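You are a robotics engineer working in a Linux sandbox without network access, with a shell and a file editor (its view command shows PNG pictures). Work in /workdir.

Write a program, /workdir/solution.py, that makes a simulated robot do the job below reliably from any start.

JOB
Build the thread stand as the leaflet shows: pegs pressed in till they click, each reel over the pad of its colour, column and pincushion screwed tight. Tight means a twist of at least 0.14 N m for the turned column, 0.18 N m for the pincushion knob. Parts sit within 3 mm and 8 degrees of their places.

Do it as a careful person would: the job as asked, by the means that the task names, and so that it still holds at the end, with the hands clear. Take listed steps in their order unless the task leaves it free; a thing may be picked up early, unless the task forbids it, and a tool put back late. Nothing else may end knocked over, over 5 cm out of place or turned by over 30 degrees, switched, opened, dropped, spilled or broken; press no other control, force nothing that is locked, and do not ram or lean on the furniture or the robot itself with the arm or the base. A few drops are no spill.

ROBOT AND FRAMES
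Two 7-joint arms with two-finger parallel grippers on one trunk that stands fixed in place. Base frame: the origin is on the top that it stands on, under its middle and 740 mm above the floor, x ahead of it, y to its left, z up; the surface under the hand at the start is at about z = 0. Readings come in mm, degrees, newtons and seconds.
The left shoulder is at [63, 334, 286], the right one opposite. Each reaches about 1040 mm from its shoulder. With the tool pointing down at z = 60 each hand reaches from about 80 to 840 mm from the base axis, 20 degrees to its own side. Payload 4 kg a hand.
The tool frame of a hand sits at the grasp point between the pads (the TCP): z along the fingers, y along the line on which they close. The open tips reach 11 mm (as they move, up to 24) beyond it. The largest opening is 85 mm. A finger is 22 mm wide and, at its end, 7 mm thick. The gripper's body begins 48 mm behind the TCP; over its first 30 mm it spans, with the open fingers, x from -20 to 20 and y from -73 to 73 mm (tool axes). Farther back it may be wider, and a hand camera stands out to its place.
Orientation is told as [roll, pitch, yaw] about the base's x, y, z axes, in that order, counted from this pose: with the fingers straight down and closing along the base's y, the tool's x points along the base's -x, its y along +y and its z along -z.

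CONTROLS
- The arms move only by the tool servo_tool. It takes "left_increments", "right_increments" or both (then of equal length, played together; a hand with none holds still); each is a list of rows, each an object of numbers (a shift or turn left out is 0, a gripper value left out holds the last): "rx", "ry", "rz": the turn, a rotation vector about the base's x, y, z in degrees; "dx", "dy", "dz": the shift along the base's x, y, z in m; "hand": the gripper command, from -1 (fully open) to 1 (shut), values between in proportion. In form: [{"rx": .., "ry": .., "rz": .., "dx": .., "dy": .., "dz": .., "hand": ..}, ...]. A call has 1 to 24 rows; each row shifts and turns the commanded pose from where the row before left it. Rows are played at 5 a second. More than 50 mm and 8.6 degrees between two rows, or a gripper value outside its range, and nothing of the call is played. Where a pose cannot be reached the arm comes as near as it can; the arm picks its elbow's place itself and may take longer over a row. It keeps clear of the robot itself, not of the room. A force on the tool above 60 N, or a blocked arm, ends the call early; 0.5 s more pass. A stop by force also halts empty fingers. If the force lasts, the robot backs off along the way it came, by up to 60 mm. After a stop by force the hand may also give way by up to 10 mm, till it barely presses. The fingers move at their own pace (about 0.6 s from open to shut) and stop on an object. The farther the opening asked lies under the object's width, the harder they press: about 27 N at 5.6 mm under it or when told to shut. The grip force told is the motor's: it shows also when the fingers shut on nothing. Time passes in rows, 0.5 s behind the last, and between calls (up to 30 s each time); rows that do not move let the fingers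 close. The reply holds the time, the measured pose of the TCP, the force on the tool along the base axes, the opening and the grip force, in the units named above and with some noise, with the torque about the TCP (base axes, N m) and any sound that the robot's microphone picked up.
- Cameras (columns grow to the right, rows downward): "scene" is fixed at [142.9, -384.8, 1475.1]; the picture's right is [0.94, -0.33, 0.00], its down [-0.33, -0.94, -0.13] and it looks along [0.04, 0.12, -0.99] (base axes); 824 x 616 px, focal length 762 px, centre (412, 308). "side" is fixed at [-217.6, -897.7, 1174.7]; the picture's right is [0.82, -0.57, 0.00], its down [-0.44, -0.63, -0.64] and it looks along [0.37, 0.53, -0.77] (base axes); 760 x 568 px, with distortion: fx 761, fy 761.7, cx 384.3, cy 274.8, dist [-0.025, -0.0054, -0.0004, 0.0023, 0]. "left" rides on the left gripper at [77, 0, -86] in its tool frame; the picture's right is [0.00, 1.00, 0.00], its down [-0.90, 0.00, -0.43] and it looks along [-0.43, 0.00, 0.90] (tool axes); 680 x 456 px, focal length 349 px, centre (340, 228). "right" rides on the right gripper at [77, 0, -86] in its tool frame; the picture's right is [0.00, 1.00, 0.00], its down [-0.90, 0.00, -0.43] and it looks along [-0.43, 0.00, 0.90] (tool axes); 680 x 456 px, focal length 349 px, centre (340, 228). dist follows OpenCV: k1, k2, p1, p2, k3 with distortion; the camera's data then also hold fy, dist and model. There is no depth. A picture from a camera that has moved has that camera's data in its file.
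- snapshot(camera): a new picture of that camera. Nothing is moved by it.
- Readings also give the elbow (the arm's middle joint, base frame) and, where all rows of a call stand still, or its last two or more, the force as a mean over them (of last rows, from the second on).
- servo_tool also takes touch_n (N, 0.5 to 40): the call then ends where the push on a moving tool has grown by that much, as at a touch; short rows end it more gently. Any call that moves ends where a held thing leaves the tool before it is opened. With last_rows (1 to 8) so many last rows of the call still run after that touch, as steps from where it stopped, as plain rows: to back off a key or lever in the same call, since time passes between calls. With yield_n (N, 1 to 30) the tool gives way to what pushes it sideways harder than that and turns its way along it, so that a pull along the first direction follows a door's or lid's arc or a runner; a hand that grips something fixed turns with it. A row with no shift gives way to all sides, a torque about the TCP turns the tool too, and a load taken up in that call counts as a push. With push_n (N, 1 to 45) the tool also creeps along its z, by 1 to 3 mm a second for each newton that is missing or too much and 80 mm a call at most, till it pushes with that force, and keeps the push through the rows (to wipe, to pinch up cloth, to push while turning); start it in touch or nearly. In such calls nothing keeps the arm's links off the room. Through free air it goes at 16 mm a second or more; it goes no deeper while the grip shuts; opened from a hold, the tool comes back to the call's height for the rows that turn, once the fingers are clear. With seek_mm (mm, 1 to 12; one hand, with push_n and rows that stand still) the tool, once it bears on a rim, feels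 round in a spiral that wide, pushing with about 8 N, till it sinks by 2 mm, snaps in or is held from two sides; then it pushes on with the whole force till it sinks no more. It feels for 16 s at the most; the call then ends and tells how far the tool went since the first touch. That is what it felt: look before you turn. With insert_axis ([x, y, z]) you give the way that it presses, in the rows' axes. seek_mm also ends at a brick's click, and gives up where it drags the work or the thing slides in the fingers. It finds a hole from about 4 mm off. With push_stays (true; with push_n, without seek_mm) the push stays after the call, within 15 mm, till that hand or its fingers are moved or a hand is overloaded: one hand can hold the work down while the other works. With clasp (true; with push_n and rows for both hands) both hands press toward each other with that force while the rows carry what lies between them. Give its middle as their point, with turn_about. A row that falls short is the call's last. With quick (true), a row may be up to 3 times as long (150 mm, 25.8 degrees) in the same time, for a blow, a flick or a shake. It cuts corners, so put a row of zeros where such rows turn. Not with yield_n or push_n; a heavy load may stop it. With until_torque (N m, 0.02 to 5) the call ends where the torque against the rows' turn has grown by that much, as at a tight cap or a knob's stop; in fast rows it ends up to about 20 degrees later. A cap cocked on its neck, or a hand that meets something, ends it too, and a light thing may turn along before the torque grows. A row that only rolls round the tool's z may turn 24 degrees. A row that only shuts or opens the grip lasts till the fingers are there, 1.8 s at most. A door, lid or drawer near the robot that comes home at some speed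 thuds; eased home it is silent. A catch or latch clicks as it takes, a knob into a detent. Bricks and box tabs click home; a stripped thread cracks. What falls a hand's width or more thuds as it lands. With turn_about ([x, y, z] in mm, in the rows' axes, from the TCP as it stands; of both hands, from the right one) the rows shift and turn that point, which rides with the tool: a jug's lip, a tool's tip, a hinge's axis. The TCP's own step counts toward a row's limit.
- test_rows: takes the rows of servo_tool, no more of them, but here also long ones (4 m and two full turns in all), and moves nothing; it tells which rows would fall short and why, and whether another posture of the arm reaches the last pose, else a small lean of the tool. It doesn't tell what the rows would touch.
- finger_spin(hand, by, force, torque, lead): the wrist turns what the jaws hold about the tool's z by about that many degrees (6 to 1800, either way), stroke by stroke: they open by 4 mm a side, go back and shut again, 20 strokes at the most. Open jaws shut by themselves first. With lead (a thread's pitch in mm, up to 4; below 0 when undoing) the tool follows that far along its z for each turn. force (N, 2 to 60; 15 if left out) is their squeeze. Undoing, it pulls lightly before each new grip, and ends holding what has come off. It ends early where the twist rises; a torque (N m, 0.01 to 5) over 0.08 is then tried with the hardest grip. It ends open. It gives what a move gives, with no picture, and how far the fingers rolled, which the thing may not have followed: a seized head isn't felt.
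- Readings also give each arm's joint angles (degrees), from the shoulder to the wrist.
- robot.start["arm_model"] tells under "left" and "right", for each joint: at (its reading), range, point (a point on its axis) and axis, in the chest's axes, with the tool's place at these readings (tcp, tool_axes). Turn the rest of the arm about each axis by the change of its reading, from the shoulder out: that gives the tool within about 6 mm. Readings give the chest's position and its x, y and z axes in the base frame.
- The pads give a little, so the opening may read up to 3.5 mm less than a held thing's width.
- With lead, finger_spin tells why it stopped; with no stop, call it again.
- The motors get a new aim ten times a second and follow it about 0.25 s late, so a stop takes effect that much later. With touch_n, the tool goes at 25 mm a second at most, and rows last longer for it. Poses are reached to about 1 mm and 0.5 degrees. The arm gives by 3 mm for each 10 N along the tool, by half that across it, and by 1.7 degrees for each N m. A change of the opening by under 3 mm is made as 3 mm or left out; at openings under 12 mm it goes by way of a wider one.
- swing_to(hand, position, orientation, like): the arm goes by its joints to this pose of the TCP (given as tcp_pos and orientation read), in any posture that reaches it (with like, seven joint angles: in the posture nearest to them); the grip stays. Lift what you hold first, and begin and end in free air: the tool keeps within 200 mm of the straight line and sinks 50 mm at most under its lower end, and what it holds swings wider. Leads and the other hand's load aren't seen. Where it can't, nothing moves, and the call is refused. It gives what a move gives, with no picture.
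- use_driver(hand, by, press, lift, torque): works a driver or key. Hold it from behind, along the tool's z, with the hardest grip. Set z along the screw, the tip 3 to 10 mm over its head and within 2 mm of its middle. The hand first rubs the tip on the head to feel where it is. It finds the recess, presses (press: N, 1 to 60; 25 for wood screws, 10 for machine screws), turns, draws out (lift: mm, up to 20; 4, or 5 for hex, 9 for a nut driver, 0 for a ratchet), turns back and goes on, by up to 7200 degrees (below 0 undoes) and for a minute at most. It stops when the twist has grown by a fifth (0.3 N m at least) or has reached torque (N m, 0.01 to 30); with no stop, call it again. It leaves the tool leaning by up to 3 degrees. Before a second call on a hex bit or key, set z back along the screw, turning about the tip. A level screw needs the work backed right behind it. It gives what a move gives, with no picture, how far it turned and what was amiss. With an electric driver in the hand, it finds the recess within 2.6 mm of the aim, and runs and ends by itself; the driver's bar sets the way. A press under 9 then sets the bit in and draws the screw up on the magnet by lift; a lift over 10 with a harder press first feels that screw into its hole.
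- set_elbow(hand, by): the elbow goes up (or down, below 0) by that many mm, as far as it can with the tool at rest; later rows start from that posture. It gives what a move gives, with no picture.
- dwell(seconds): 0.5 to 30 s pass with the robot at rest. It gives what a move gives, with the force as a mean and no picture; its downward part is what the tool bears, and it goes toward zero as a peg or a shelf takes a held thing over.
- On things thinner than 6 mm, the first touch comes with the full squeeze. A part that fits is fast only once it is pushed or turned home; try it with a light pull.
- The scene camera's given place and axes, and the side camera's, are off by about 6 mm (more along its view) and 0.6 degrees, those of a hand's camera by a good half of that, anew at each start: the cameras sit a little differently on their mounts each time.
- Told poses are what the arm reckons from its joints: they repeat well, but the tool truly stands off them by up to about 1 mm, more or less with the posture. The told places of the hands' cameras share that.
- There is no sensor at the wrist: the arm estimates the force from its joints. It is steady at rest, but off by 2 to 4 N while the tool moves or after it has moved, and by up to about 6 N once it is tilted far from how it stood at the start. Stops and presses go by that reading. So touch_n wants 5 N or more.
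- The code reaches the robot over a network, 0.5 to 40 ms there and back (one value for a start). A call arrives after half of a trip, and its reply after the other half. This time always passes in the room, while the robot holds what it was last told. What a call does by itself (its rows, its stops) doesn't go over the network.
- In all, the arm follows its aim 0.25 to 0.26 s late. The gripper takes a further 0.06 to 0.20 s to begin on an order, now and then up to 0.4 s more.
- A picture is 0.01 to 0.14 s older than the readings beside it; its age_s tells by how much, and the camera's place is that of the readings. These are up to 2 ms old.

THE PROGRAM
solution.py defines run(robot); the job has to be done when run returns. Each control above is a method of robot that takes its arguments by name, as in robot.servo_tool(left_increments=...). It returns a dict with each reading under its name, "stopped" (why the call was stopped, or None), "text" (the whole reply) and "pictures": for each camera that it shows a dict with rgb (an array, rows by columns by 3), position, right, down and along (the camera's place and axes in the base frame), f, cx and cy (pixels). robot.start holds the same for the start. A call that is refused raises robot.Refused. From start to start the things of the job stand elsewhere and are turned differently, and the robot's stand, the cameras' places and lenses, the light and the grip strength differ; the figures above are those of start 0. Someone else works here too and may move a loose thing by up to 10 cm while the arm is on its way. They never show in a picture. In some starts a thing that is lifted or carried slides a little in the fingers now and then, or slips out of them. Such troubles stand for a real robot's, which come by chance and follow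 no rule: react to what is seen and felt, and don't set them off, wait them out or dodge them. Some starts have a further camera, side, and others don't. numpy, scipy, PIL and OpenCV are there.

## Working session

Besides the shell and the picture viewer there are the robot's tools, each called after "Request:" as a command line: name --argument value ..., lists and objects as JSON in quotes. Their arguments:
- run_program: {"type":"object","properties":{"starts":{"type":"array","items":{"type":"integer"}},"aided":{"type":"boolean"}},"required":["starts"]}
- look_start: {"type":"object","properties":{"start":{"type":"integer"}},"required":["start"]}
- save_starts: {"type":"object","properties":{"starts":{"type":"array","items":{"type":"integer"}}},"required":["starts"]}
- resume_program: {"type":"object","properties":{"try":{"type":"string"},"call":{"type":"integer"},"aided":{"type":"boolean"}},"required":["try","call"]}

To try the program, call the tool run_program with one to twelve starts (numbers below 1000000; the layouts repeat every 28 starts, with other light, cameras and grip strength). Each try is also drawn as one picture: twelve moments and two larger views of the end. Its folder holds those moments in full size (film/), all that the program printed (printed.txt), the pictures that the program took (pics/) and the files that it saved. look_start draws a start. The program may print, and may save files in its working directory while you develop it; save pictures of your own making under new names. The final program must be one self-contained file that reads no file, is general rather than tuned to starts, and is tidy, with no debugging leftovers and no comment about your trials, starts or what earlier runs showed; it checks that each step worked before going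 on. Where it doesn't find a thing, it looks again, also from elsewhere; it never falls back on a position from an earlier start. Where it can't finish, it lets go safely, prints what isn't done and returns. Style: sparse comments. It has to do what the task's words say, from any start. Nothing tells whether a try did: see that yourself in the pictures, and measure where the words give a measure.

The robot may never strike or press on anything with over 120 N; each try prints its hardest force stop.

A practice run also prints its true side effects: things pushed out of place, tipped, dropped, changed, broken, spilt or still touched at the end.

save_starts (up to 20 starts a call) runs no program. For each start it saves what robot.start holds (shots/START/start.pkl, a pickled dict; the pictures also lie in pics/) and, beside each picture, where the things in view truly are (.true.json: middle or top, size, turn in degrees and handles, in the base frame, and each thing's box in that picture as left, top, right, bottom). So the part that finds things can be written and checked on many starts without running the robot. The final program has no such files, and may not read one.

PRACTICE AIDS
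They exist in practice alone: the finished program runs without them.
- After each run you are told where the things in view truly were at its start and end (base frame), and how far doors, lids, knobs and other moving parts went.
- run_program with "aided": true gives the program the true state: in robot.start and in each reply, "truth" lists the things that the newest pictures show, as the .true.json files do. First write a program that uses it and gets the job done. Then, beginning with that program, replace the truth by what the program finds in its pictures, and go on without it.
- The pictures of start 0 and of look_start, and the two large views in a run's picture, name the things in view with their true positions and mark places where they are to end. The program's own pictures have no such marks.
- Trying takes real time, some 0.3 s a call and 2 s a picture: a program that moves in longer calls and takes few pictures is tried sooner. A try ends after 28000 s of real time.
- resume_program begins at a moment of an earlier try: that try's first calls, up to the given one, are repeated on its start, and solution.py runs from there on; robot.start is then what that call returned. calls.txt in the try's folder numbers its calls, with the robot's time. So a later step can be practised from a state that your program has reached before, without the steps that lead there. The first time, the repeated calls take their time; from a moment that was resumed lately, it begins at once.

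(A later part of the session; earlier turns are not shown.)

```bash
cd /workdir/dev; cat p1_geom.py p3_arm.py
```

```text
"""Builds the thread stand: five pegs, five reels, the column, the pin dish and the pincushion knob.

Lengths are in mm, angles in degrees. Every part is a solid of revolution, placed by the middle of its
underside (base) and its axis. A pose of a hand is a pair (TCP position, matrix of the tool's axes).
"""
import collections
import copy
import itertools

import cv2
import numpy as np
from scipy import ndimage
from scipy.optimize import linear_sum_assignment
from scipy.spatial.transform import Rotation

UP, SIDEWAYS = np.array([0.0, 0.0, 1.0]), np.array([0.0, 1.0, 0.0])
LEVEL = np.diag([-1.0, 1.0, -1.0])
DOWNWARD = np.diag([1.0, -1.0, -1.0])

COLOURS = ('red', 'yellow', 'green', 'blue', 'white')
BOARD_SIZE, BOARD_TOP = np.array([260.0, 270.0]), 8.0
FOOT_RADIUS, FOOT_TOP, STUD_TOP = 78.0, 22.0, 35.0
PAD_CIRCLE, PAD_TOP = 55.0, 32.0
PITCH = 1.25

# log red/green, log blue/green and log brightness over the table's; then the spreads of saturation, hue and brightness
MATERIALS = {
    'table': (-0.08, 0.00, -0.05, 0.02, 0.02, 0.30), 'tray': (-0.13, 0.15, 0.10, 0.025, 0.02, 0.30),
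    'wood': (0.18, -0.30, -0.10, 0.06, 0.03, 0.35), 'walnut': (0.15, -0.02, -0.75, 0.11, 0.09, 0.30),
    'brass': (0.22, -0.80, -0.15, 0.22, 0.06, 0.45), 'steel': (0.00, 0.03, -0.05, 0.04, 0.04, 0.40),
    'hole': (0.20, -0.30, -1.60, 0.40, 0.35, 0.50), 'red': (0.72, -0.06, -0.70, 0.24, 0.07, 0.35),
    'yellow': (0.20, -0.85, -0.50, 0.25, 0.05, 0.35), 'green': (-0.30, -0.40, -0.80, 0.16, 0.10, 0.35),
    'blue': (-0.18, 0.45, -0.80, 0.14, 0.09, 0.38), 'white': (0.04, -0.06, -0.10, 0.05, 0.03, 0.35),
    'red pad': (0.82, 0.00, -0.25, 0.18, 0.03, 0.25), 'yellow pad': (0.17, -0.93, 0.08, 0.22, 0.04, 0.20),
    'green pad': (-0.43, -0.39, -0.35, 0.13, 0.04, 0.25), 'blue pad': (-0.28, 0.52, -0.25, 0.11, 0.04, 0.22),
    'white pad': (0.00, 0.00, 0.38, 0.025, 0.025, 0.18)}


class Trouble(Exception):
    """A step did not work, but may on another attempt."""


class Stopped(Trouble):
    """An arm met something where free air was expected."""


class GiveUp(Exception):
    """The job cannot be finished."""


def unit(v):
    return v / np.linalg.norm(v, axis=-1, keepdims=True)


def about(axis, degrees):
    return Rotation.from_rotvec(np.multiply.outer(degrees, axis), degrees=True).as_matrix()


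def rotvec(R):
    return Rotation.from_matrix(R).as_rotvec(degrees=True)


def angle(a, b):
    return np.degrees(np.arccos(np.clip(np.dot(a, b), -1, 1)))


def wrap(degrees):
    return (degrees + 180) % 360 - 180


def heading(v):
    return np.degrees(np.arctan2(v[..., 1], v[..., 0]))


def flat(degrees):
    a = np.radians(degrees)
    return np.stack([np.cos(a), np.sin(a), np.zeros_like(a)], -1)


def gap(a, b):
    return np.linalg.norm((np.asarray(a) - b)[..., :2], axis=-1)


def frame(axis):
    """Axes whose z is the given one and whose y is level."""
    y = np.cross(UP, axis)
    y = unit(y) if np.linalg.norm(y) > 1e-6 else SIDEWAYS
    return np.column_stack([np.cross(y, axis), y, axis])


def align(a, b):
    """The smallest turn that takes direction a to direction b."""
    n = np.cross(a, b)
    return about(unit(n), angle(a, b)) if np.linalg.norm(n) > 1e-9 else np.eye(3)


class Shape:
    """Outline: (radius, height, material up to the next corner), from the underside out, up and in.

    key: the material to search for; lies: its tilt when on its side; seats: heights at which the pads can take it,
    the usual one first; width: what the jaws then read; leans: how far the tool may lean from its axis when upright.
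    """

    def __init__(self, outline, key=None, lies=None, seats=(), width=None, leans=(0,)):
        self.corners = np.array([c[:2] for c in outline], float)
        self.materials = [c[2] for c in outline[:-1]]
        self.radius, self.height = self.corners.max(0)
        self.key, self.lies = key, lies
        self.seats, self.width, self.leans, self.plain = seats, width, leans, self
        self.reversible = np.allclose(self.corners[::-1] * [1, -1] + [0, self.height], self.corners)
        slopes = heading(np.diff(self.corners, axis=0))
        self.rims = [corner for i, corner in enumerate(self.corners[1:-1])
                     if wrap(slopes[i + 1] - slopes[i]) > 38 or self.materials[i] != self.materials[i + 1]]
        self.cloud = self.surface(7.0)[0]
        self.patches = self.surface(np.clip(self.radius / 4, 3.0, 10.0))
        self.section = np.zeros((int(self.height * 5) + 5, int(self.radius * 5) + 5), np.uint8)
        cv2.fillPoly(self.section, [np.round(self.corners * 5 + [0, 1]).astype(np.int32)], 1)
        self.section = cv2.erode(self.section, np.ones((3, 3), np.uint8)).astype(bool)

    def endwise(self):
        """The same shape, as the jaws take it by its two ends."""
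        shape = copy.copy(self)
        shape.width = self.height
        return shape

    def contains(self, local):
        rows, columns = self.section.shape
        return self.section[np.clip(local[..., 2] * 5 + 1.5, 0, rows - 1).astype(int),
                            np.minimum(np.hypot(local[..., 0], local[..., 1]) * 5 + 0.5, columns - 1).astype(int)]

    def surface(self, step):
        """Points, normals, areas and material numbers, about a step apart."""
        out = []
        for i, (a, b) in enumerate(zip(self.corners, self.corners[1:])):
            length = np.linalg.norm(b - a)
            rings = int(np.ceil(length / step))
            out_r, out_z = (b - a)[::-1] * [1, -1] / length
            for k in range(rings):
                r, z = a + (b - a) * (k + 0.5) / rings
                n = max(6, int(2 * np.pi * r / step))
                ring = flat((np.arange(n) + k % 2 / 2) * 360 / n)
                out.append((ring * r + UP * z, ring * out_r + UP * out_z, np.full(n, 2 * np.pi * r * length / rings / n),
                            np.full(n, list(MATERIALS).index(self.materials[i]))))
        return [np.concatenate(column) for column in zip(*out)]


def reel_shape(colour):
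    return Shape([(0, 0.8, 'hole'), (4.3, 0.8, 'wood'), (16, 0, 'wood'), (16, 5, 'wood'), (14.8, 5, colour), (14.8, 41, 'wood'),
                  (16, 41, 'wood'), (16, 46, 'wood'), (4.3, 45.2, 'hole'), (0, 45.2, None)],
                 key=colour, lies=90.0, seats=(32, 23, 39, 16), width=32, leans=(0, 10, 20, 30, 37, 41, 45, 60))


PEG = Shape([(0, 0, 'wood'), (2.8, 0, 'wood'), (4, 1.2, 'wood'), (4, 66.8, 'wood'), (2.8, 68, 'wood'), (0, 68, None)],
            key='wood', lies=90.0, seats=(54, 34, 41, 47, 61), width=8, leans=(0, 10, 20, 30, 40))
SOCKET = Shape([(0, 0, 'wood'), (9.5, 0, 'wood'), (9.5, 16, 'wood'), (5.1, 16, 'hole'), (0, 16, None)])
COLUMN = Shape([(0, 0, 'walnut'), (11.8, 0, 'walnut'), (11.8, 16, 'walnut'), (8.8, 22, 'walnut'), (8.8, 45, 'walnut'),
                (12.2, 52, 'walnut'), (12.2, 85, 'walnut'), (3.9, 85, 'steel'), (3.9, 109, 'steel'), (0, 109, None)],
               key='walnut', lies=90.0, seats=(72, 58, 65, 80, 8), width=24.7, leans=(0, 10, 20, 30))
DISH = Shape([(0, 0, 'hole'), (4.1, 0, 'brass'), (48, 0, 'brass'), (48, 9, 'brass'), (45, 9, 'brass'), (45, 3, 'brass'),
              (12, 3, 'brass'), (12, 16, 'brass'), (4.1, 16, 'hole'), (0, 16, None)],
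             key='brass', seats=(12,), width=24, leans=(0, 8, 15))
KNOB = Shape([(0, 0, 'walnut'), (14.7, 0, 'walnut'), (14.7, 12, 'walnut'), (17.6, 12, 'walnut'), (17.6, 21.5, 'red'),
              (23.2, 33, 'red'), (19.8, 45, 'red'), (9.5, 49.5, 'red'), (0, 50, None)],
             key='red', lies=76.0, seats=(35,), width=46, leans=(0, 10, 20))
DISC = Shape([(0, 0, 'walnut'), (77.6, 0, 'walnut'), (77.6, 18.5, 'walnut'), (71, FOOT_TOP, 'walnut'), (3.9, FOOT_TOP, 'steel'),
              (3.9, STUD_TOP, 'steel'), (0, STUD_TOP, None)], key='walnut')
PLINTH = Shape([(0, 0, 'steel'), (46, 0, 'steel'), (46, 37, 'steel'), (0, 37, None)])
REELS = {c: reel_shape(c) for c in COLOURS}
PADS = {c: Shape([(0, 0, c), (19.6, 0, c), (19.6, 10, c + ' pad'), (4.1, 9.2, 'hole'), (0, 9.2, None)]) for c in COLOURS}


class Thing:
    def __init__(self, name, shape, base, axis=UP):
        self.name, self.shape = name, shape
        self.base, self.axis = np.array(base, float), np.array(axis, float)

    def at(self, base, axis=None):
        return Thing(self.name, self.shape, base, self.axis if axis is None else axis)

    def carried(self, pose):
        return self.at(pose[0] + pose[1] @ self.base, pose[1] @ self.axis)

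    def relative(self, pose):
        return self.at((self.base - pose[0]) @ pose[1], self.axis @ pose[1])

    def flipped(self):
        return self.at(self.top, -self.axis)

    @property
    def top(self):
        return self.base + self.axis * self.shape.height

    @property
    def middle(self):
        return self.base + self.axis * self.shape.height / 2

    @property
    def tilt(self):
        return angle(self.axis, UP)

    def cloud(self):
        return self.base + self.shape.cloud @ frame(self.axis).T

    def hides(self, points, eye):
        """Which of the points lie behind this thing, seen from the eye."""
        axes = frame(self.axis)
        local, rays = (points - self.base) @ axes, unit(eye - points) @ axes
        reach = np.hypot(self.shape.radius, self.shape.height / 2)
        offset = UP * self.shape.height / 2 - local
        nearest = (offset * rays).sum(1)
        hidden = ((offset ** 2).sum(1) - nearest ** 2 < reach ** 2) & (nearest > -reach)
        steps = np.maximum(nearest[hidden] - reach, 0.8)[:, None] + np.arange(0, 2 * reach, 1.5)
        hidden[hidden] = self.shape.contains(local[hidden, None] + rays[hidden, None] * steps[..., None]).any(1)
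        return hidden

    def contour(self, place, step):
        """Points and tangents of the rims and of the outline, seen from a place."""
        axes, shape = frame(self.axis), self.shape
        eye = (place - self.base) @ axes
        points, tangents = [], []
        for r, z in shape.rims:
            n = int(np.clip(2 * np.pi * r / step, 10, 72))
            turns = (np.arange(n) + 0.5) * 360 / n
            points.append(flat(turns) * r + UP * z)
            tangents.append(flat(turns + 90))
        for a, b in zip(shape.corners, shape.corners[1:]):
            dr, dz = b - a
            cosine = (a[0] + dr / dz * (eye[2] - a[1])) / max(np.hypot(*eye[:2]), 1e-6) if dz > 2 else 1
            if abs(cosine) < 0.97:
                n = int(np.ceil(dz / step))
                r, z = (a + (b - a) * ((np.arange(n) + 0.5) / n)[:, None]).T
                for out in flat(heading(eye) + np.degrees(np.arccos(cosine)) * np.array([1, -1])):
                    points.append(out * r[:, None] + UP * z[:, None])
                    tangents.append(np.tile(unit(out * dr + UP * dz), (n, 1)))
        return self.base + np.concatenate(points) @ axes.T, np.concatenate(tangents) @ axes.T


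class Board:
    """A board's middle on the table and the heading of its first side. It can be fitted like a thing."""

    def __init__(self, base, turn, size=BOARD_SIZE):
        self.base = self.middle = np.array(base, float)
        self.turn, self.axis, self.half = turn, flat(turn), np.asarray(size) / 2
        self.axes = about(UP, turn)[:, :2]
        self.corners = self.base + (np.array([[1, 1], [-1, 1], [-1, -1], [1, -1]]) * self.half) @ self.axes.T

    def covers(self, points, margin):
        return (abs((points - self.base) @ self.axes) < self.half + margin).all(-1)

    def hides(self, points, eye):
        return np.zeros(len(points), bool)

    def contour(self, place, step):
        points, tangents = [], []
        for a, b in zip(self.corners, np.roll(self.corners, -1, 0)):
            for height in (BOARD_TOP, 0.0)[:1 + (np.cross(place - a, b - a)[2] > 0)]:
                points.append(np.linspace(a, b, int(self.half[0] / step) + 3)[1:-1] + UP * height)
                tangents.append(np.tile(unit(b - a), (len(points[-1]), 1)))
        return np.concatenate(points), np.concatenate(tangents)


class Foot:
    """The foot's middle on the table and the heading of its first pad."""

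    def __init__(self, base, turn):
        self.base, self.turn = np.array(base, float), turn

    def place(self, colour=None):
        if colour is None:
            return self.base.copy()
        return self.base + PAD_CIRCLE * flat(self.turn + 72.0 * COLOURS.index(colour))

    def pieces(self):
        pads = [Thing(c + ' pad', PADS[c], self.place(c) + UP * FOOT_TOP) for c in COLOURS]
        return [Thing('foot', DISC, self.base)] + pads


# ---------------------------------------------------------------- arms

UPPER_ARM, FOREARM, WRIST = 420.8, 314.3, 309.5
JAW_SPAN = 85.0


def tip_reach(opening):
    """How far the fingertips lie beyond the TCP."""
    return np.sqrt(57.0 ** 2 - (opening / 2 - 5.5) ** 2) - 33.0


def hand_boxes(opening, closing_to=None):
    """Low and high corners, in tool axes with y mirrored, of the room that fingers, body and camera take."""
    closing_to = opening if closing_to is None else closing_to
    inner, outer, tip, back = closing_to / 2, opening / 2, tip_reach(closing_to), tip_reach(opening)
    boxes = np.array([[-11, inner, back - 18, 11, outer + 8, tip],
                      [-12, inner, back - 40, 12, outer + 16, back - 18],
                      [-20, inner, -50, 20, outer + 31, back - 40],
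                      [-20, 0, -78, 20, max(outer + 31, 60), -48],
                      [-44, 0, -130, 44, 62, -78],
                      [-47, 0, -350, 47, 47, -130],
                      [30, 0, -122, 105, 25, -66],
                      [30, 0, -205, 85, 50, -140]], float)
    return boxes[:, :3], boxes[:, 3:]


def box_corners(box):
    low, high = np.asarray(box)[..., None, :]
    return low + np.array(list(itertools.product((0, 1), repeat=3))) * (high - low)


def box_distance(points, boxes):
    """Distance of points in tool axes to each box."""
    q = np.concatenate([points[:, :1], np.abs(points[:, 1:2]), points[:, 2:]], 1)[:, None]
    return np.linalg.norm(np.maximum(np.maximum(boxes[0] - q, q - boxes[1]), 0), axis=2)


def upright(point, turn):
    """The pose with the fingers straight down and the camera toward the given heading."""
    return np.array(point, float), about(UP, float(turn)) @ DOWNWARD


def tube(a, b, radius, step=18.0):
    a, b = np.array(a, float), np.array(b, float)
    ring = flat(np.linspace(0, 360, int(6.3 * radius / step), endpoint=False)) @ frame(unit(b - a)).T * radius
    line = np.linspace(a, b, int(np.linalg.norm(b - a) / step) + 2)
    return (line[:, None] + ring).reshape(-1, 3)


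def trunk(arms, snug=False):
    """The robot's fixed parts, as convex clouds: with some room to spare, or snug and without their plinths."""
    plate = np.mgrid[-110:76:15.4, -30:31:15, 85:131:15].reshape(3, -1).T
    low, radii, step = (PLINTH.height, [PLINTH.radius + 0.5] * 3, 7.0) if snug else (0.0, (52, 52, 48), 18.0)
    tops = [arm.shoulder + UP * 50 for arm in arms] + [UP * 85]
    posts = [tube([*top[:2], low], top, radius, step) for top, radius in zip(tops, radii)]
    return posts + [plate, tube([0, 0, 130], [-150, 0, 800], 24)]


class Link:
    """The robot's calls, with its newest readings and whether a click has been heard."""

    def __init__(self, robot):
        self.robot, self.now, self.clicked = robot, dict(robot.start), False

    def call(self, name, **arguments):
        reply = getattr(self.robot, name)(**arguments)
        self.now.update(reply)
        self.clicked |= any(line.startswith('heard') and ('snap' in line or 'click' in line) for line in reply['text'].splitlines())
        return reply


class Arm:
    def __init__(self, link, name):
        self.link, self.name = link, name
        self.side = 1 if name == 'left' else -1
        chest = np.array(link.now['chest position'])
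        self.shoulder = np.append(link.now['arm_model'][name]['point'][0][:2], 0) + chest
        self.posts = self.shoulder * [[1, 1, 0], [1, -1, 0], [0, 0, 0]]
        self.aim = self.pose
        self.opening = self.read('width')
        self.held = None
        self.parked = False

    def read(self, what):
        return np.array(self.link.now[f'{self.name}_{what}'], float)

    @property
    def pose(self):
        return self.read('tcp_pos'), Rotation.from_euler('xyz', self.read('orientation'), degrees=True).as_matrix() @ LEVEL

    def posture(self, p, R):
        """Joint angles with the elbow straight up, and where the elbow and wrist then lie."""
        wrist = p - WRIST * R[..., 2]
        w = wrist - self.shoulder
        r, d = np.hypot(w[..., 0], w[..., 1]), np.linalg.norm(w, axis=-1)
        bend = 180 - np.degrees(np.arccos(np.clip((UPPER_ARM ** 2 + FOREARM ** 2 - d ** 2) / (2 * UPPER_ARM * FOREARM), -1, 1)))
        lean = np.degrees(np.arctan2(r, w[..., 2]) - np.arccos(np.clip((UPPER_ARM ** 2 + d ** 2 - FOREARM ** 2) / (2 * UPPER_ARM * d), -1, 1)))
        turn = about(UP, heading(w))
        M = np.swapaxes(turn @ about(SIDEWAYS, lean + bend), -1, -2) @ R
        q5, q7 = heading(M[..., 2]), wrap(np.degrees(np.arctan2(M[..., 2, 1], -M[..., 2, 0])) - 180)
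        q6 = np.degrees(np.arccos(np.clip(M[..., 2, 2], -1, 1)))
        s = self.side
        joints = np.stack([-s * heading(w), lean, 0 * lean, bend, s * q5, q6, s * q7], -1)
        return joints, self.shoulder + UPPER_ARM * (turn @ about(SIDEWAYS, lean))[..., 2], wrist

    def body(self, pose=None):
        """Upper arm, forearm, wrist and hand as convex clouds, at a pose or as they are now."""
        p, R = pose or self.pose
        _, elbow, wrist = self.posture(p, R)
        elbow = elbow if pose else self.read('elbow')
        hand = np.mgrid[-45:106:15, -60:61:15, -205:25:19].reshape(3, -1).T
        hand = hand[(hand[:, 0] < 25) | (hand[:, 2] < -65)]
        return [tube(self.shoulder, elbow, 55), tube(elbow, wrist, 55), tube(wrist, p - 130 * R[:, 2], 50), p + hand @ R.T]

    def strain(self, p, R):
        """A cost that grows toward the joints' limits and is infinite beyond them."""
        q, _, wrist = self.posture(p, R)
        slack = np.stack([140 - abs(q[..., 0]), q[..., 1] + 25, 143 - q[..., 3], q[..., 3] - 23, 110 - abs(q[..., 4]),
                          q[..., 5] - 10, 113 - q[..., 5], 165 - abs(q[..., 6]), gap(wrist, self.shoulder) / 4 - 25], -1)
        scale = np.array([20, 10, 5, 10, 30, 8, 8, 25, 10])
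        return np.where(slack.min(-1) > 0, np.exp(-np.maximum(slack, 0) / scale).sum(-1), np.inf)

    def by_post(self, point):
        """From 0, away from the posts of the arms and the mast, to 1 right beside one."""
        return np.clip((100 - gap(point, self.posts).min()) / 10, 0, 1)

    def way(self, pose):
        """The direction from which the open fingers come: from above along their faces, beside a post along their length."""
        R, share = pose[1], self.by_post(pose[0])
        return unit((1 - share) * unit(UP - R[:, 1] * R[2, 1]) - share * R[:, 2])

    def polar(self, pose):
        """The wrist's distance and heading from the shoulder, the TCP's height, the tool's two tilts and its roll."""
        p, R = pose
        w = p - WRIST * R[:, 2] - self.shoulder
        local = about(UP, -heading(w)) @ R
        tilt = align(-UP, local[:, 2])
        return np.array([np.hypot(*w[:2]), heading(w), p[2], *rotvec(tilt)[:2], heading((tilt.T @ local)[:, 0])])

    def from_polar(self, v):
        R = about(UP, v[1]) @ Rotation.from_rotvec([v[3], v[4], 0], degrees=True).as_matrix() @ about(UP, v[5]) @ DOWNWARD
        p = self.shoulder + v[0] * flat(v[1]) + WRIST * R[:, 2]
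        return np.array([p[0], p[1], v[2]]), R

    def arc(self, a, b):
        """Poses from a to b along which the wrist goes round the shoulder and no joint winds up."""
        def between(t):
            v = start + (end - start) * t
            half = np.radians(np.clip(end[1] - start[1], -140, 140)) / 2
            v[0] = max(v[0] * np.cos(half) / np.cos((2 * t - 1) * half), min(v[0], 280))
            return self.from_polar(v)

        start, end = self.polar(a), self.polar(b)
        fine = [between(t) for t in np.linspace(0, 1, 13)]
        steps = [max(np.linalg.norm(q[0] - p[0]) / 42, np.linalg.norm(rotvec(q[1] @ p[1].T)) / 7.5, 1e-6) for p, q in zip(fine, fine[1:])]
        count = np.cumsum([0] + steps)
        marks = np.linspace(0, count[-1], int(np.ceil(count[-1])) + 1)[1:]
        return [between(t) for t in np.interp(marks, count, np.linspace(0, 1, 13))]

    @staticmethod
    def line(a, b, step=45.0, turn=8.0):
        shift, spin = b[0] - a[0], rotvec(b[1] @ a[1].T)
        n = int(np.ceil(max(np.linalg.norm(shift) / step, np.linalg.norm(spin) / turn, 1e-6)))
        return [(a[0] + shift * k / n, Rotation.from_rotvec(spin * k / n, degrees=True).as_matrix() @ a[1]) for k in range(1, n + 1)]

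    def rows(self, poses):
        return [dict(zip(('dx', 'dy', 'dz', 'rx', 'ry', 'rz'), map(float, [*(b[0] - a[0]) / 1000, *rotvec(b[1] @ a[1].T)])))
                for a, b in zip([self.aim] + poses, poses)]

    def can_follow(self, poses):
        keys = [poses[i] for i in np.unique(np.linspace(0, len(poses) - 1, 24).round().astype(int))]
        try:
            return 'fall short' not in self.link.call('test_rows', **{self.name + '_increments': self.rows(keys)})['text']
        except self.link.robot.Refused:
            return False

    def follow(self, poses, opening=None, **options):
        """Plays the poses; returns why it stopped early, or None."""
        self.parked = False
        poses = [pose for a, b in zip([self.aim] + poses, poses) for pose in self.line(a, b, 49.0, 8.4)]
        for i in range(0, len(poses), 24):
            rows = self.rows(poses[i:i + 24])
            if opening is not None:
                self.opening = opening
                rows[0]['hand'] = float(np.clip(1 - 2 * opening / JAW_SPAN, -1, 1))
            stopped = self.link.call('servo_tool', **{self.name + '_increments': rows}, **options)['stopped']
            self.aim = self.pose if stopped or 'push_n' in options else poses[i:i + 24][-1]
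            if stopped:
                return stopped
        return None

    def travel(self, poses, opening=None):
        """Goes through free air and comes to rest."""
        stopped = self.follow(poses + poses[-1:], opening)
        if stopped:
            raise Stopped(f'the {self.name} arm {stopped.split(";")[0]}')
        miss = np.linalg.norm(self.pose[0] - poses[-1][0])
        if miss > 2.5 or np.linalg.norm(rotvec(self.pose[1] @ poses[-1][1].T)) > 1.5:
            self.aim = self.pose
            if miss > 25 or self.follow(self.line(self.aim, poses[-1]) + poses[-1:]) or np.linalg.norm(self.pose[0] - poses[-1][0]) > 4:
                self.aim = self.pose
                raise Trouble(f'the {self.name} arm fell short')

    def shifted(self, by):
        return self.aim[0] + by, self.aim[1]

    def settle(self, pose, point, within=0.3):
        """Trims the aim until a point fixed in the tool is measured to lie where it would at the pose."""
        for _ in range(3):
            p, R = self.pose
            miss = pose[0] + pose[1] @ point - p - R @ point
            if np.linalg.norm(miss * [1, 1, 0.4]) < within:
                return
            self.follow([self.shifted(np.clip(miss, -6, 6))])

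    def jaws(self, opening):
        self.follow([self.aim], opening)
        for _ in range(2):
            if abs(self.read('width') - opening) < 2.5 or (opening == 0 and self.read('grasp_force') > 12):
                break
            self.follow([self.aim] * 2)
        return float(self.read('width'))

    @staticmethod
    def grips(shape, width):
        return shape.width - (6 if shape is KNOB else 4) < width < shape.width + 3

    def spin(self, **arguments):
        reply = self.link.call('finger_spin', hand=self.name, **arguments)
        self.aim, self.opening = self.pose, float(self.read('width'))
        return reply

    def swing(self, pose):
        """Takes the pose with the elbow up, whatever the posture was."""
        self.link.call('swing_to', hand=self.name, position=pose[0].tolist(), like=self.posture(*pose)[0].tolist(),
                       orientation=Rotation.from_matrix(pose[1] @ LEVEL).as_euler('xyz', degrees=True).tolist())
        self.aim = pose if np.linalg.norm(self.pose[0] - pose[0]) < 2.5 else self.pose

    def unwind(self):
        """Rolls the hand back from the end of its range."""
        p, R = self.aim
        roll = self.read('joint angles')[6]
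        if abs(roll) > 120:
            self.follow([(p, R @ about(UP, -self.side * roll * share)) for share in (0.35, 0.7, 0.7)])

    def straighten(self):
        """Brings the elbow back up, since it drifts as the arm moves."""
        drift = abs(self.read('joint angles') - self.posture(*self.aim)[0]).max()
        if drift > 30 and self.aim[0][2] > 215 and not self.held:
            self.swing(self.aim)
        elif 30 < drift < 85:
            self.link.call('set_elbow', hand=self.name, by=200)
```

```bash
cd /workdir/dev; cat p4_plan.py p2c_scene.py
```

```text
# ---------------------------------------------------------------- planning

SPINS = np.arange(0.0, 360.0, 15.0)
LYING_SPINS = (0.0, 15.0, 165.0, 180.0, 195.0, 345.0)
LEAFLET_SLOPE = 0.5


class Room:
    """What one arm has to keep clear of: the ground, the things but one and the rest of the robot."""

    def __init__(self, arm, ground, robot, things, without=None):
        self.arm, self.ground, self.robot = arm, ground, np.concatenate(robot)
        # Lowered a little, so that fingertips may come close over what a part lies on.
        self.things = np.concatenate([thing.cloud() for thing in things if thing is not without]) - UP * 1.7
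        self.walls = np.array([ground.far, -ground.right - 10, ground.left - 10])
        taken = np.concatenate([thing.cloud() for thing in things])
        self.limits = np.maximum(self.walls, (taken[:, [0, 1, 1]] * [1, -1, 1]).max(0) + 5)

    def clearance(self, pose, opening, closing_to=None, held=None):
        """The least room that the hand, and what it holds, has left after the margins."""
        p, R = pose
        boxes = hand_boxes(opening, closing_to)
        corners = p + box_corners([boxes[0] * [1, 0, 1] - boxes[1] * [0, 1, 0], boxes[1]]) @ R.T
        rest = corners[1:].reshape(-1, 3)
        tips = p + np.mgrid[-11:12:11, -1:2:2, 0:1].reshape(3, -1).T @ np.diag([1, boxes[1][0, 1], 0]) @ R.T + boxes[1][0, 2] * R[:, 2]
        room = [10 * (tips[:, 2] - self.ground.height(tips) - 0.8).min() + 2, (rest[:, 2] - self.ground.height(rest, 30)).min() - 2,
                self.inside(corners, self.limits)]
        for cloud, margin in ((self.things, np.array([2.5, 3, 4, 5, 6, 8, 7, 8])), (self.robot, 10)):
            local = (cloud - p) @ R
            local = local[(abs(local[:, :2]) < 140).all(1) & (local[:, 2] < 60)]
            if len(local):
                room.append((box_distance(local, boxes) - margin).min())
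        if held is not None:
            load = held.carried(pose)
            local = (np.concatenate([self.things, self.robot]) - load.middle) @ frame(load.axis)
            out = np.maximum([np.hypot(*local[:, :2].T) - load.shape.radius, abs(local[:, 2]) - load.shape.height / 2], 0)
            room += [np.hypot(*out).min() - 8, load.cloud()[:, 2].min() - BOARD_TOP - 6]
        return min(room)

    @staticmethod
    def inside(points, limits):
        """The least distance to the leaflet's slope and the right and left walls."""
        x, y, z = points.reshape(-1, 3).T
        return (limits - np.array([x - LEAFLET_SLOPE * np.minimum(z, 300), -y, y]).max(1)).min()

    def fits(self, poses):
        """Whether the joints allow the poses, one after the other, with the links inside the room."""
        p, R = (np.array(column) for column in zip(*poses))
        q, elbow, wrist = self.arm.posture(p, R)
        return (np.isfinite(self.arm.strain(p, R)).all() and (abs(np.diff(q, axis=0)) < 60).all()
                and self.inside(np.stack([elbow, wrist]), self.walls) > 45)

    def route(self, a, b, opening, held=None):
        """A free way from a to b: across at the lowest height that will do, else by a detour; None if there is none."""
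        ends = [(pose[0], min(self.clearance(pose, opening, held=held) - 0.5, 0)) for pose in (a, b)]

        def free(poses):
            margins = (min(8, *(least + np.linalg.norm(pose[0] - p) / 5 for p, least in ends)) for pose in poses)
            return self.fits(poses) and all(self.clearance(pose, opening, held=held) > margin for pose, margin in zip(poses, margins))

        def through(stops):
            legs = [self.arm.arc(p, q) for p, q in zip(stops, stops[1:])]
            return [pose for leg in legs for pose in leg + leg[-1:]][:-1]

        if ends[1][1] < -2:
            return None
        first = max(min(a[0][2], 220), b[0][2])
        for height in np.arange(first, first + 90, 22):
            stops = [(np.append(pose[0][:2], height), pose[1]) for pose in (a, b)]
            legs = [Arm.line(a, stops[0]), self.arm.arc(*stops), Arm.line(stops[1], b)]
            if height < 311 and all(free(leg) for leg in legs):
                return [pose for leg in legs for pose in leg + leg[-1:]][:-1]
        stops = self.detour(a, b, lambda p, q: free(self.arm.arc(p, q)))
        return stops and through(stops)

    def detour(self, a, b, joined):
        """Stops between a and b, found by growing branches from both ends toward easy postures."""
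        chance, trees = np.random.default_rng(0), ([[a]], [[b]])
        for k in range(240):
            tree, facing = trees[k % 2], trees[1 - k % 2]
            branch = tree[chance.integers(len(tree))]
            v = self.arm.polar(branch[-1])
            v += (np.array([430, v[1], 215, 0, 0, v[5]]) - v) * chance.random(6) * 0.8 + chance.normal(size=6) * [35, 9, 20, 6, 6, 20]
            stop = self.arm.from_polar(v)
            if v[2] < 310 and joined(branch[-1], stop):
                tree.append(branch + [stop])
                for other in (facing[0], facing[chance.integers(len(facing))]):
                    if joined(stop, other[-1]):
                        return (tree[-1] + other[::-1])[::1 - 2 * (k % 2)]
        return None

    def shaft(self, pose, way, length, opening, closing_to=None):
        """The clearance along a straight approach that ends at the pose; below zero if it is not free."""
        poses = [(pose[0] + way * s, pose[1]) for s in np.linspace(0, length, int(length / 22) + 2)]
        room = self.clearance(pose, opening, closing_to)
        if room < 0 or not self.fits(poses):
            return -1.0
        return min([room] + [self.clearance(q, opening) for q in poses[1:]])

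    def placings(self, held, target):
        """Free poses that put the held part where the target is, with their costs and spins, the easiest first."""
        found = []
        for spin in SPINS if target.tilt < 50 or abs(held.axis[1]) > 0.7 else LYING_SPINS:
            pose = set_down(held, target, spin)
            cost = float(self.arm.strain(*pose)) + abs(self.arm.posture(*pose)[0][6]) / 300
            if np.isfinite(cost) and pose[1][2, 2] < -0.4:
                room = self.shaft(pose, UP, rise(held), Grasp.opening(held.shape), held.shape.width)
                if room >= 0:
                    found.append((cost + np.exp(-room / 4), spin, pose))
        return sorted(found, key=lambda entry: entry[0])

    def side_grasps(self, thing, leans, seats, skews=(None,)):
        down = thing.tilt > 50 and thing.shape.lies
        flips = (False, True) if thing.shape.reversible and down else (False,)
        choices = itertools.product(flips, seats, LYING_SPINS if down else SPINS, both_ways(leans), skews)
        return self.free_grasps([Grasp(self.arm, thing, *choice) for choice in choices], thing)

    def end_grasps(self, thing):
        skews = (0, -6, 6) if thing.shape is PEG else (0, -12, 12)
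        choices = itertools.product((False, True), (0, -6, 6, -9, 9), both_ways((0, 15, 30, 37, 41, 45, 60)), skews)
        return self.free_grasps([EndGrasp(self.arm, thing, *choice) for choice in choices if thing.shape.reversible], thing)

    def free_grasps(self, grasps, thing, most=24):
        """The grasps that have room, with their costs and poses, roughly the easiest first."""
        found, arm = [], self.arm
        for grasp in grasps:
            pose, holds = grasp.reach(thing, self.ground)
            if holds and pose[1][2, 2] < -0.4:
                cost = float(arm.strain(*pose)) + abs(arm.posture(*pose)[0][6]) / 300 + angle(-pose[1][:, 2], UP) / 100
                if np.isfinite(cost):
                    found.append((cost + grasp.cost + 3 * abs(pose[1][2, 1]) * (thing.tilt > 50), grasp, pose))
        free, counts = [], collections.Counter()
        for cost, grasp, pose in sorted(found, key=lambda entry: entry[0]):
            if len(free) < most and counts[grasp.lean, grasp.seat] < 4:
                room = self.shaft(pose, arm.way(pose), rise(thing), grasp.gape, grasp.shape.width)
                if room >= 0:
                    counts[grasp.lean, grasp.seat] += 1
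                    free.append((cost + np.exp(-room / 4), grasp, pose))
        return free

    def transfers(self, grasps, thing, targets, most=8):
        """The grasps that serve a target, each with its best target and their joint cost."""
        found, options = [], {}
        for cost, grasp, pose in grasps:
            key = type(grasp), grasp.lean, grasp.seat
            if key not in options:
                held = grasp.hold(thing, pose)
                options[key] = [(option, target) for target in targets for option in self.placings(held, target)[:4]]
            if options[key]:
                costs = [own + np.linalg.norm(rotvec(R @ pose[1].T)) / 300 + gap(p, pose[0]) / 700 for (own, _, (p, R)), _ in options[key]]
                found.append((cost + min(costs), grasp, options[key][int(np.argmin(costs))][1]))
                if len(found) >= most:
                    break
        return found


class Grasp:
    """A way to take a part: where along its axis, the turn about that axis, and the tool's lean from it.

    With a skew the jaws open no wider than needed, go close to the boards, stand askew to a lying part and turn it
    as they shut.
    """

    def __init__(self, arm, thing, flip, seat, spin, lean, skew):
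        self.arm, self.shape = arm, thing.shape
        self.flip, self.seat, self.spin, self.lean, self.skew = flip, seat, spin, lean, skew or 0
        self.axes = frame(self.orient(thing).axis) @ about(UP, spin)
        self.gape = self.opening(thing.shape) if skew is None else thing.shape.width + 8 + 0.55 * abs(skew)
        self.margin = 6.0 if skew is None else 1.2
        self.cost = abs(self.skew) / 20 + (abs(abs(lean) - 45) / 50 if thing.tilt > 50 else abs(lean) / 25)

    def orient(self, thing):
        return thing.flipped() if self.flip else thing

    def fingertips(self, p, R):
        """The corners of both fingertips, from shut to open."""
        tip, spread = tip_reach(self.shape.width), np.linspace(self.shape.width / 2, self.gape / 2 + 8, 3)
        return p + np.array([[[[x, side * y, tip] for x in (-11, 11)] for side in (-1, 1)] for y in spread]) @ R.T

    def reach(self, thing, ground):
        """The hand's pose, kept off what the part rests on, and whether the pads then reach far enough to hold."""
        thing, shape = self.orient(thing), self.shape
        R = about(UP, self.skew) @ align(self.axes[:, 2], thing.axis) @ self.axes @ about(SIDEWAYS, -self.lean) @ DOWNWARD
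        seat = thing.base + thing.axis * self.seat
        p = seat - R[:, 2] * (tip_reach(shape.width) - 12)
        tips = self.fingertips(p, R)
        if thing.tilt > 50 and shape.lies:
            lift = max((np.maximum(ground.height(tips, self.margin), seat[2] - shape.width / 2) + 1.0 - tips[..., 2]).max(), 0)
            return (p + UP * lift, R), seat[2] - tips[0, :, :, 2].min(1).max() - lift > min(shape.width / 4, 3)
        back = max((ground.height(tips, self.margin) + 1.0 - tips[..., 2]).max() / max(-R[2, 2], 0.3), 0)
        if shape is DISH:
            back = max(back, (4.5 - (tips - thing.base) @ thing.axis).max())
        elif abs(self.lean) >= 30:
            back = max(back, 7.5 * self.arm.by_post(seat))
        return (p - R[:, 2] * back, R), back < 8

    def pose(self, thing, ground):
        return self.reach(thing, ground)[0]

    def hold(self, thing, pose):
        """The part in the tool's axes, once the jaws have centred it."""
        part = self.orient(thing).relative(pose)
        axis = unit(part.axis * [1, 0, 1])
        return part.at((part.base + part.axis * self.seat) * [1, 0, 1] - axis * self.seat, axis)

    @staticmethod
    def opening(shape):
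        return shape.width + (18 if shape is KNOB else 13)


class EndGrasp(Grasp):
    """Takes a lying part by its ends; the seat lies to one side of its axis, and the tool leans round that axis."""

    def __init__(self, arm, thing, flip, seat, lean, skew):
        super().__init__(arm, thing, flip, seat, 0.0, lean, skew)
        self.shape = thing.shape.endwise()
        self.gape, self.cost = self.shape.width + 10 + 0.5 * abs(skew), (abs(seat) + abs(skew)) / 20

    def reach(self, thing, ground):
        y, tip = about(UP, self.skew) @ self.orient(thing).axis, tip_reach(self.shape.width)
        down = unit(y * y[2] - UP)
        z = about(y, self.lean) @ down
        R = np.column_stack([np.cross(y, z), y, z])
        p = thing.middle - z * (tip - 12) + np.cross(y, down) * self.seat
        tips = self.fingertips(p, R)
        floor = np.maximum(ground.height(tips, self.margin), thing.middle[2] - thing.shape.radius - 34 * abs(y[2]))
        p = p + UP * max((floor + 1.0 - tips[..., 2]).max(), 0)
        x, _, z = (thing.middle - p) @ R
        return (p, R), min(tip - z, 11 - abs(x)) > 1.8

    def hold(self, thing, pose):
        middle = (thing.middle - pose[0]) @ pose[1] * [1, 0, 1]
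        return Thing(thing.name, self.shape, middle - SIDEWAYS * self.shape.height / 2, SIDEWAYS)


def both_ways(leans):
    return sorted({side * lean for side in (1, -1) for lean in leans})


def rise(thing):
    """How far above its grasp the hand looks at a part, and lifts it to."""
    return 75.0 if thing.shape in (PEG, COLUMN) else 65.0


def set_down(held, target, spin):
    """The pose that puts the held part where the target is, with the hand turned by spin about the part."""
    R = frame(target.axis) @ about(UP, spin) @ DOWNWARD @ align(held.axis, -UP)
    return target.base - R @ held.base, R


# ---------------------------------------------------------------- the scene

class Step:
    """A part and its pad (None: the middle); the heights at which it enters, comes to rest and is home."""

    def __init__(self, name, shape, pad, entry, rest, home=None, twist=None):
        self.name, self.shape, self.pad = name, shape, pad
        self.entry, self.rest, self.home, self.twist = entry, rest, home or rest, twist

    def __str__(self):
        return f'peg in the {self.pad} pad' if self.shape is PEG else self.name

    def on(self, foot, height):
        return Thing(self.name, self.shape, foot.place(self.pad) + UP * height)


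# The leaflet's order; within a stage it is free.
STAGES = ([Step('peg', PEG, c, PAD_TOP, FOOT_TOP) for c in COLOURS],
          [Step(c + ' reel', REELS[c], c, 90.0, PAD_TOP) for c in COLOURS],
          [Step('column', COLUMN, None, STUD_TOP, 27.0, FOOT_TOP, twist=0.25)],
          [Step('dish', DISH, None, 131.0, 107.0)],
          [Step('knob', KNOB, None, 131.0, 130.0, 123.0, twist=0.35)])
STEPS = [step for stage in STAGES for step in stage]


class Scene:
    """Where things are believed to be. A loose part is a list: the part, then its socket if it has one."""

    def __init__(self):
        self.ground = self.foot = None
        self.loose, self.sockets, self.mounted = [], [], {}

    def stand(self, foot=None, without=None):
        foot = foot or self.foot
        return foot.pieces() + [step.on(foot, height) for step, height in self.mounted.items() if step is not without]

    def things(self, without=None):
        everything = self.stand() + self.sockets + [thing for part in self.loose for thing in part]
        return [thing for thing in everything if thing is not without]

    def near(self, thing, reach=170):
        return [other for other in self.things(thing) if gap(other.middle, thing.middle) < reach]

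    def find_foot(self, views):
        """Checks the foot where it was, or else looks for it everywhere."""
        def confirmed(foot):
            chosen = best_views(views, foot.base + UP * PAD_TOP, [])
            for slack in (7.0, 3.0):
                foot, support, _ = self.fitted_foot(foot, chosen, slack=slack)
            if support > (0.55 if all(view.eye.trim.any() for view in chosen) else 0.3) and likeness(self.stand(foot), chosen, self.ground)[0] > 0.7:
                self.foot = foot
            return self.foot is foot

        if self.foot and confirmed(self.foot):
            return True
        postures = [self.stand(Foot([0, 0, 0], turn)) for turn in np.arange(0, 360, 10.0)]
        for place in seeds(DISC, views, self.ground, [], 15)[:2]:
            for _ in range(3 if self.mounted else 1):
                chosen = best_views(views, place + UP * PAD_TOP, [])
                things = best_posture(postures, place, chosen, self.ground, []) if chosen else postures[0]
                place = things[0].base
            if chosen and confirmed(Foot(place, heading(things[1].base - place))):
                return True
        return False

    def fitted_foot(self, foot, views, others=(), slack=4.0, trimmed=False, without=None):
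        """The foot fitted to the views, the support for it, and the change to the camera's trim."""
        def moved(x):
            return Foot(foot.base + [x[0], x[1], 0], foot.turn + x[2])

        spread = [slack] * 3 + [3, 3, 7, 0.35, 0.35, 0.35] * trimmed
        x, support = fit(lambda x: self.stand(moved(x), without), spread, views, others, slack, trimmed)
        return moved(x), support, x[3:]

    def fit_foot(self, view, others, without=None):
        """Corrects the foot's place from a close view; False if it is not there."""
        foot, support, _ = self.fitted_foot(self.foot, [view], others, without=without)
        if support < 0.75:
            for shift in flat(np.arange(4) * 90.0) * 6:
                other = self.fitted_foot(Foot(self.foot.base + shift, self.foot.turn), [view], others, without=without)
                foot, support = other[:2] if other[1] > support + 0.04 else (foot, support)
        if support > 0.55:
            self.foot = foot
        return support > 0.55

    def open_steps(self):
        """The steps of the first unfinished stage whose parts are not on the stand."""
        return next(filter(None, ([step for step in stage if step not in self.mounted] for stage in STAGES)), [])

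    def seats(self, sockets, wanted):
        """For each socket and each open place of the stand, the parts that may stand in it."""
        yield from ([[Thing('peg', PEG, socket.base), socket]] for socket in sockets if 'peg' in wanted)
        shapes = {step.name: step.shape for step in self.open_steps()}
        for step in self.open_steps():
            yield [[Thing(name, shape, step.on(self.foot, step.rest + (shape is PEG)).base)] for name, shape in shapes.items()]

    def find_parts(self, views, wanted):
        """Looks for the loose parts of the wanted names, the plainly placed ones first; returns their sightings."""
        sockets = self.sockets + [socket for part in self.loose for socket in part[1:]]
        found, known, wanted, ground = [], self.stand(), list(wanted), self.ground

        def keep(new):
            for sighting in list(new):
                if sighting.part.name in wanted:
                    wanted.remove(sighting.part.name)
                    found.append(sighting)
                    known.extend(sighting.things)
                    explain(sighting.things, views, ground)

        for view in views:
            view.odds = None
        for options in self.seats(sockets, wanted):
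            chosen, near = surroundings(options[0][0].top, views, known)
            there = [Sighting(things, chosen, ground, near, seated=True) for things in options if chosen]
            keep(sighting for sighting in sorted(there, key=lambda sighting: -sighting.like)[:1] if sighting.clear)
        explain(self.stand() + sockets, views, ground)
        for thorough in (False, True):
            for name, shape in (('dish', DISH), ('knob', KNOB), ('column', COLUMN)):
                keep(sightings(name, shape, views, ground, known, 3 if thorough else 6, thorough) if name in wanted else [])
            keep(sort_reels([c for c in COLOURS if c + ' reel' in wanted], views, ground, known, thorough))
            for _ in range(wanted.count('peg') if thorough else int('peg' in wanted)):
                pegs = sightings('peg', PEG, views, ground, known, 4 if thorough else 10, thorough)
                keep(pegs[:1] if thorough else pegs)
        self.loose = [sighting.things for sighting in found]
        self.sockets = [socket for socket in sockets if all(gap(socket.base, t.base) > 15 for t in known if t.shape is SOCKET)]
        return found

    def adopt(self):
        """Counts a loose part that stands in its own place as put there; a peg is fitted anew, for its click."""
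        for step, part in itertools.product(self.open_steps(), list(self.loose)):
            thing = part[0]
            if (thing.name == step.name and step.shape is not PEG and thing.tilt < 8
                    and gap(thing.base, self.foot.place(step.pad)) < 4 and thing.base[2] < max(step.entry - 3, step.rest + 3)):
                self.mounted[step] = max(thing.base[2], step.home)
                self.loose.remove(part)

    def on_foot(self, thing):
        return gap(thing.cloud(), self.foot.base).min() < FOOT_RADIUS - 5
```

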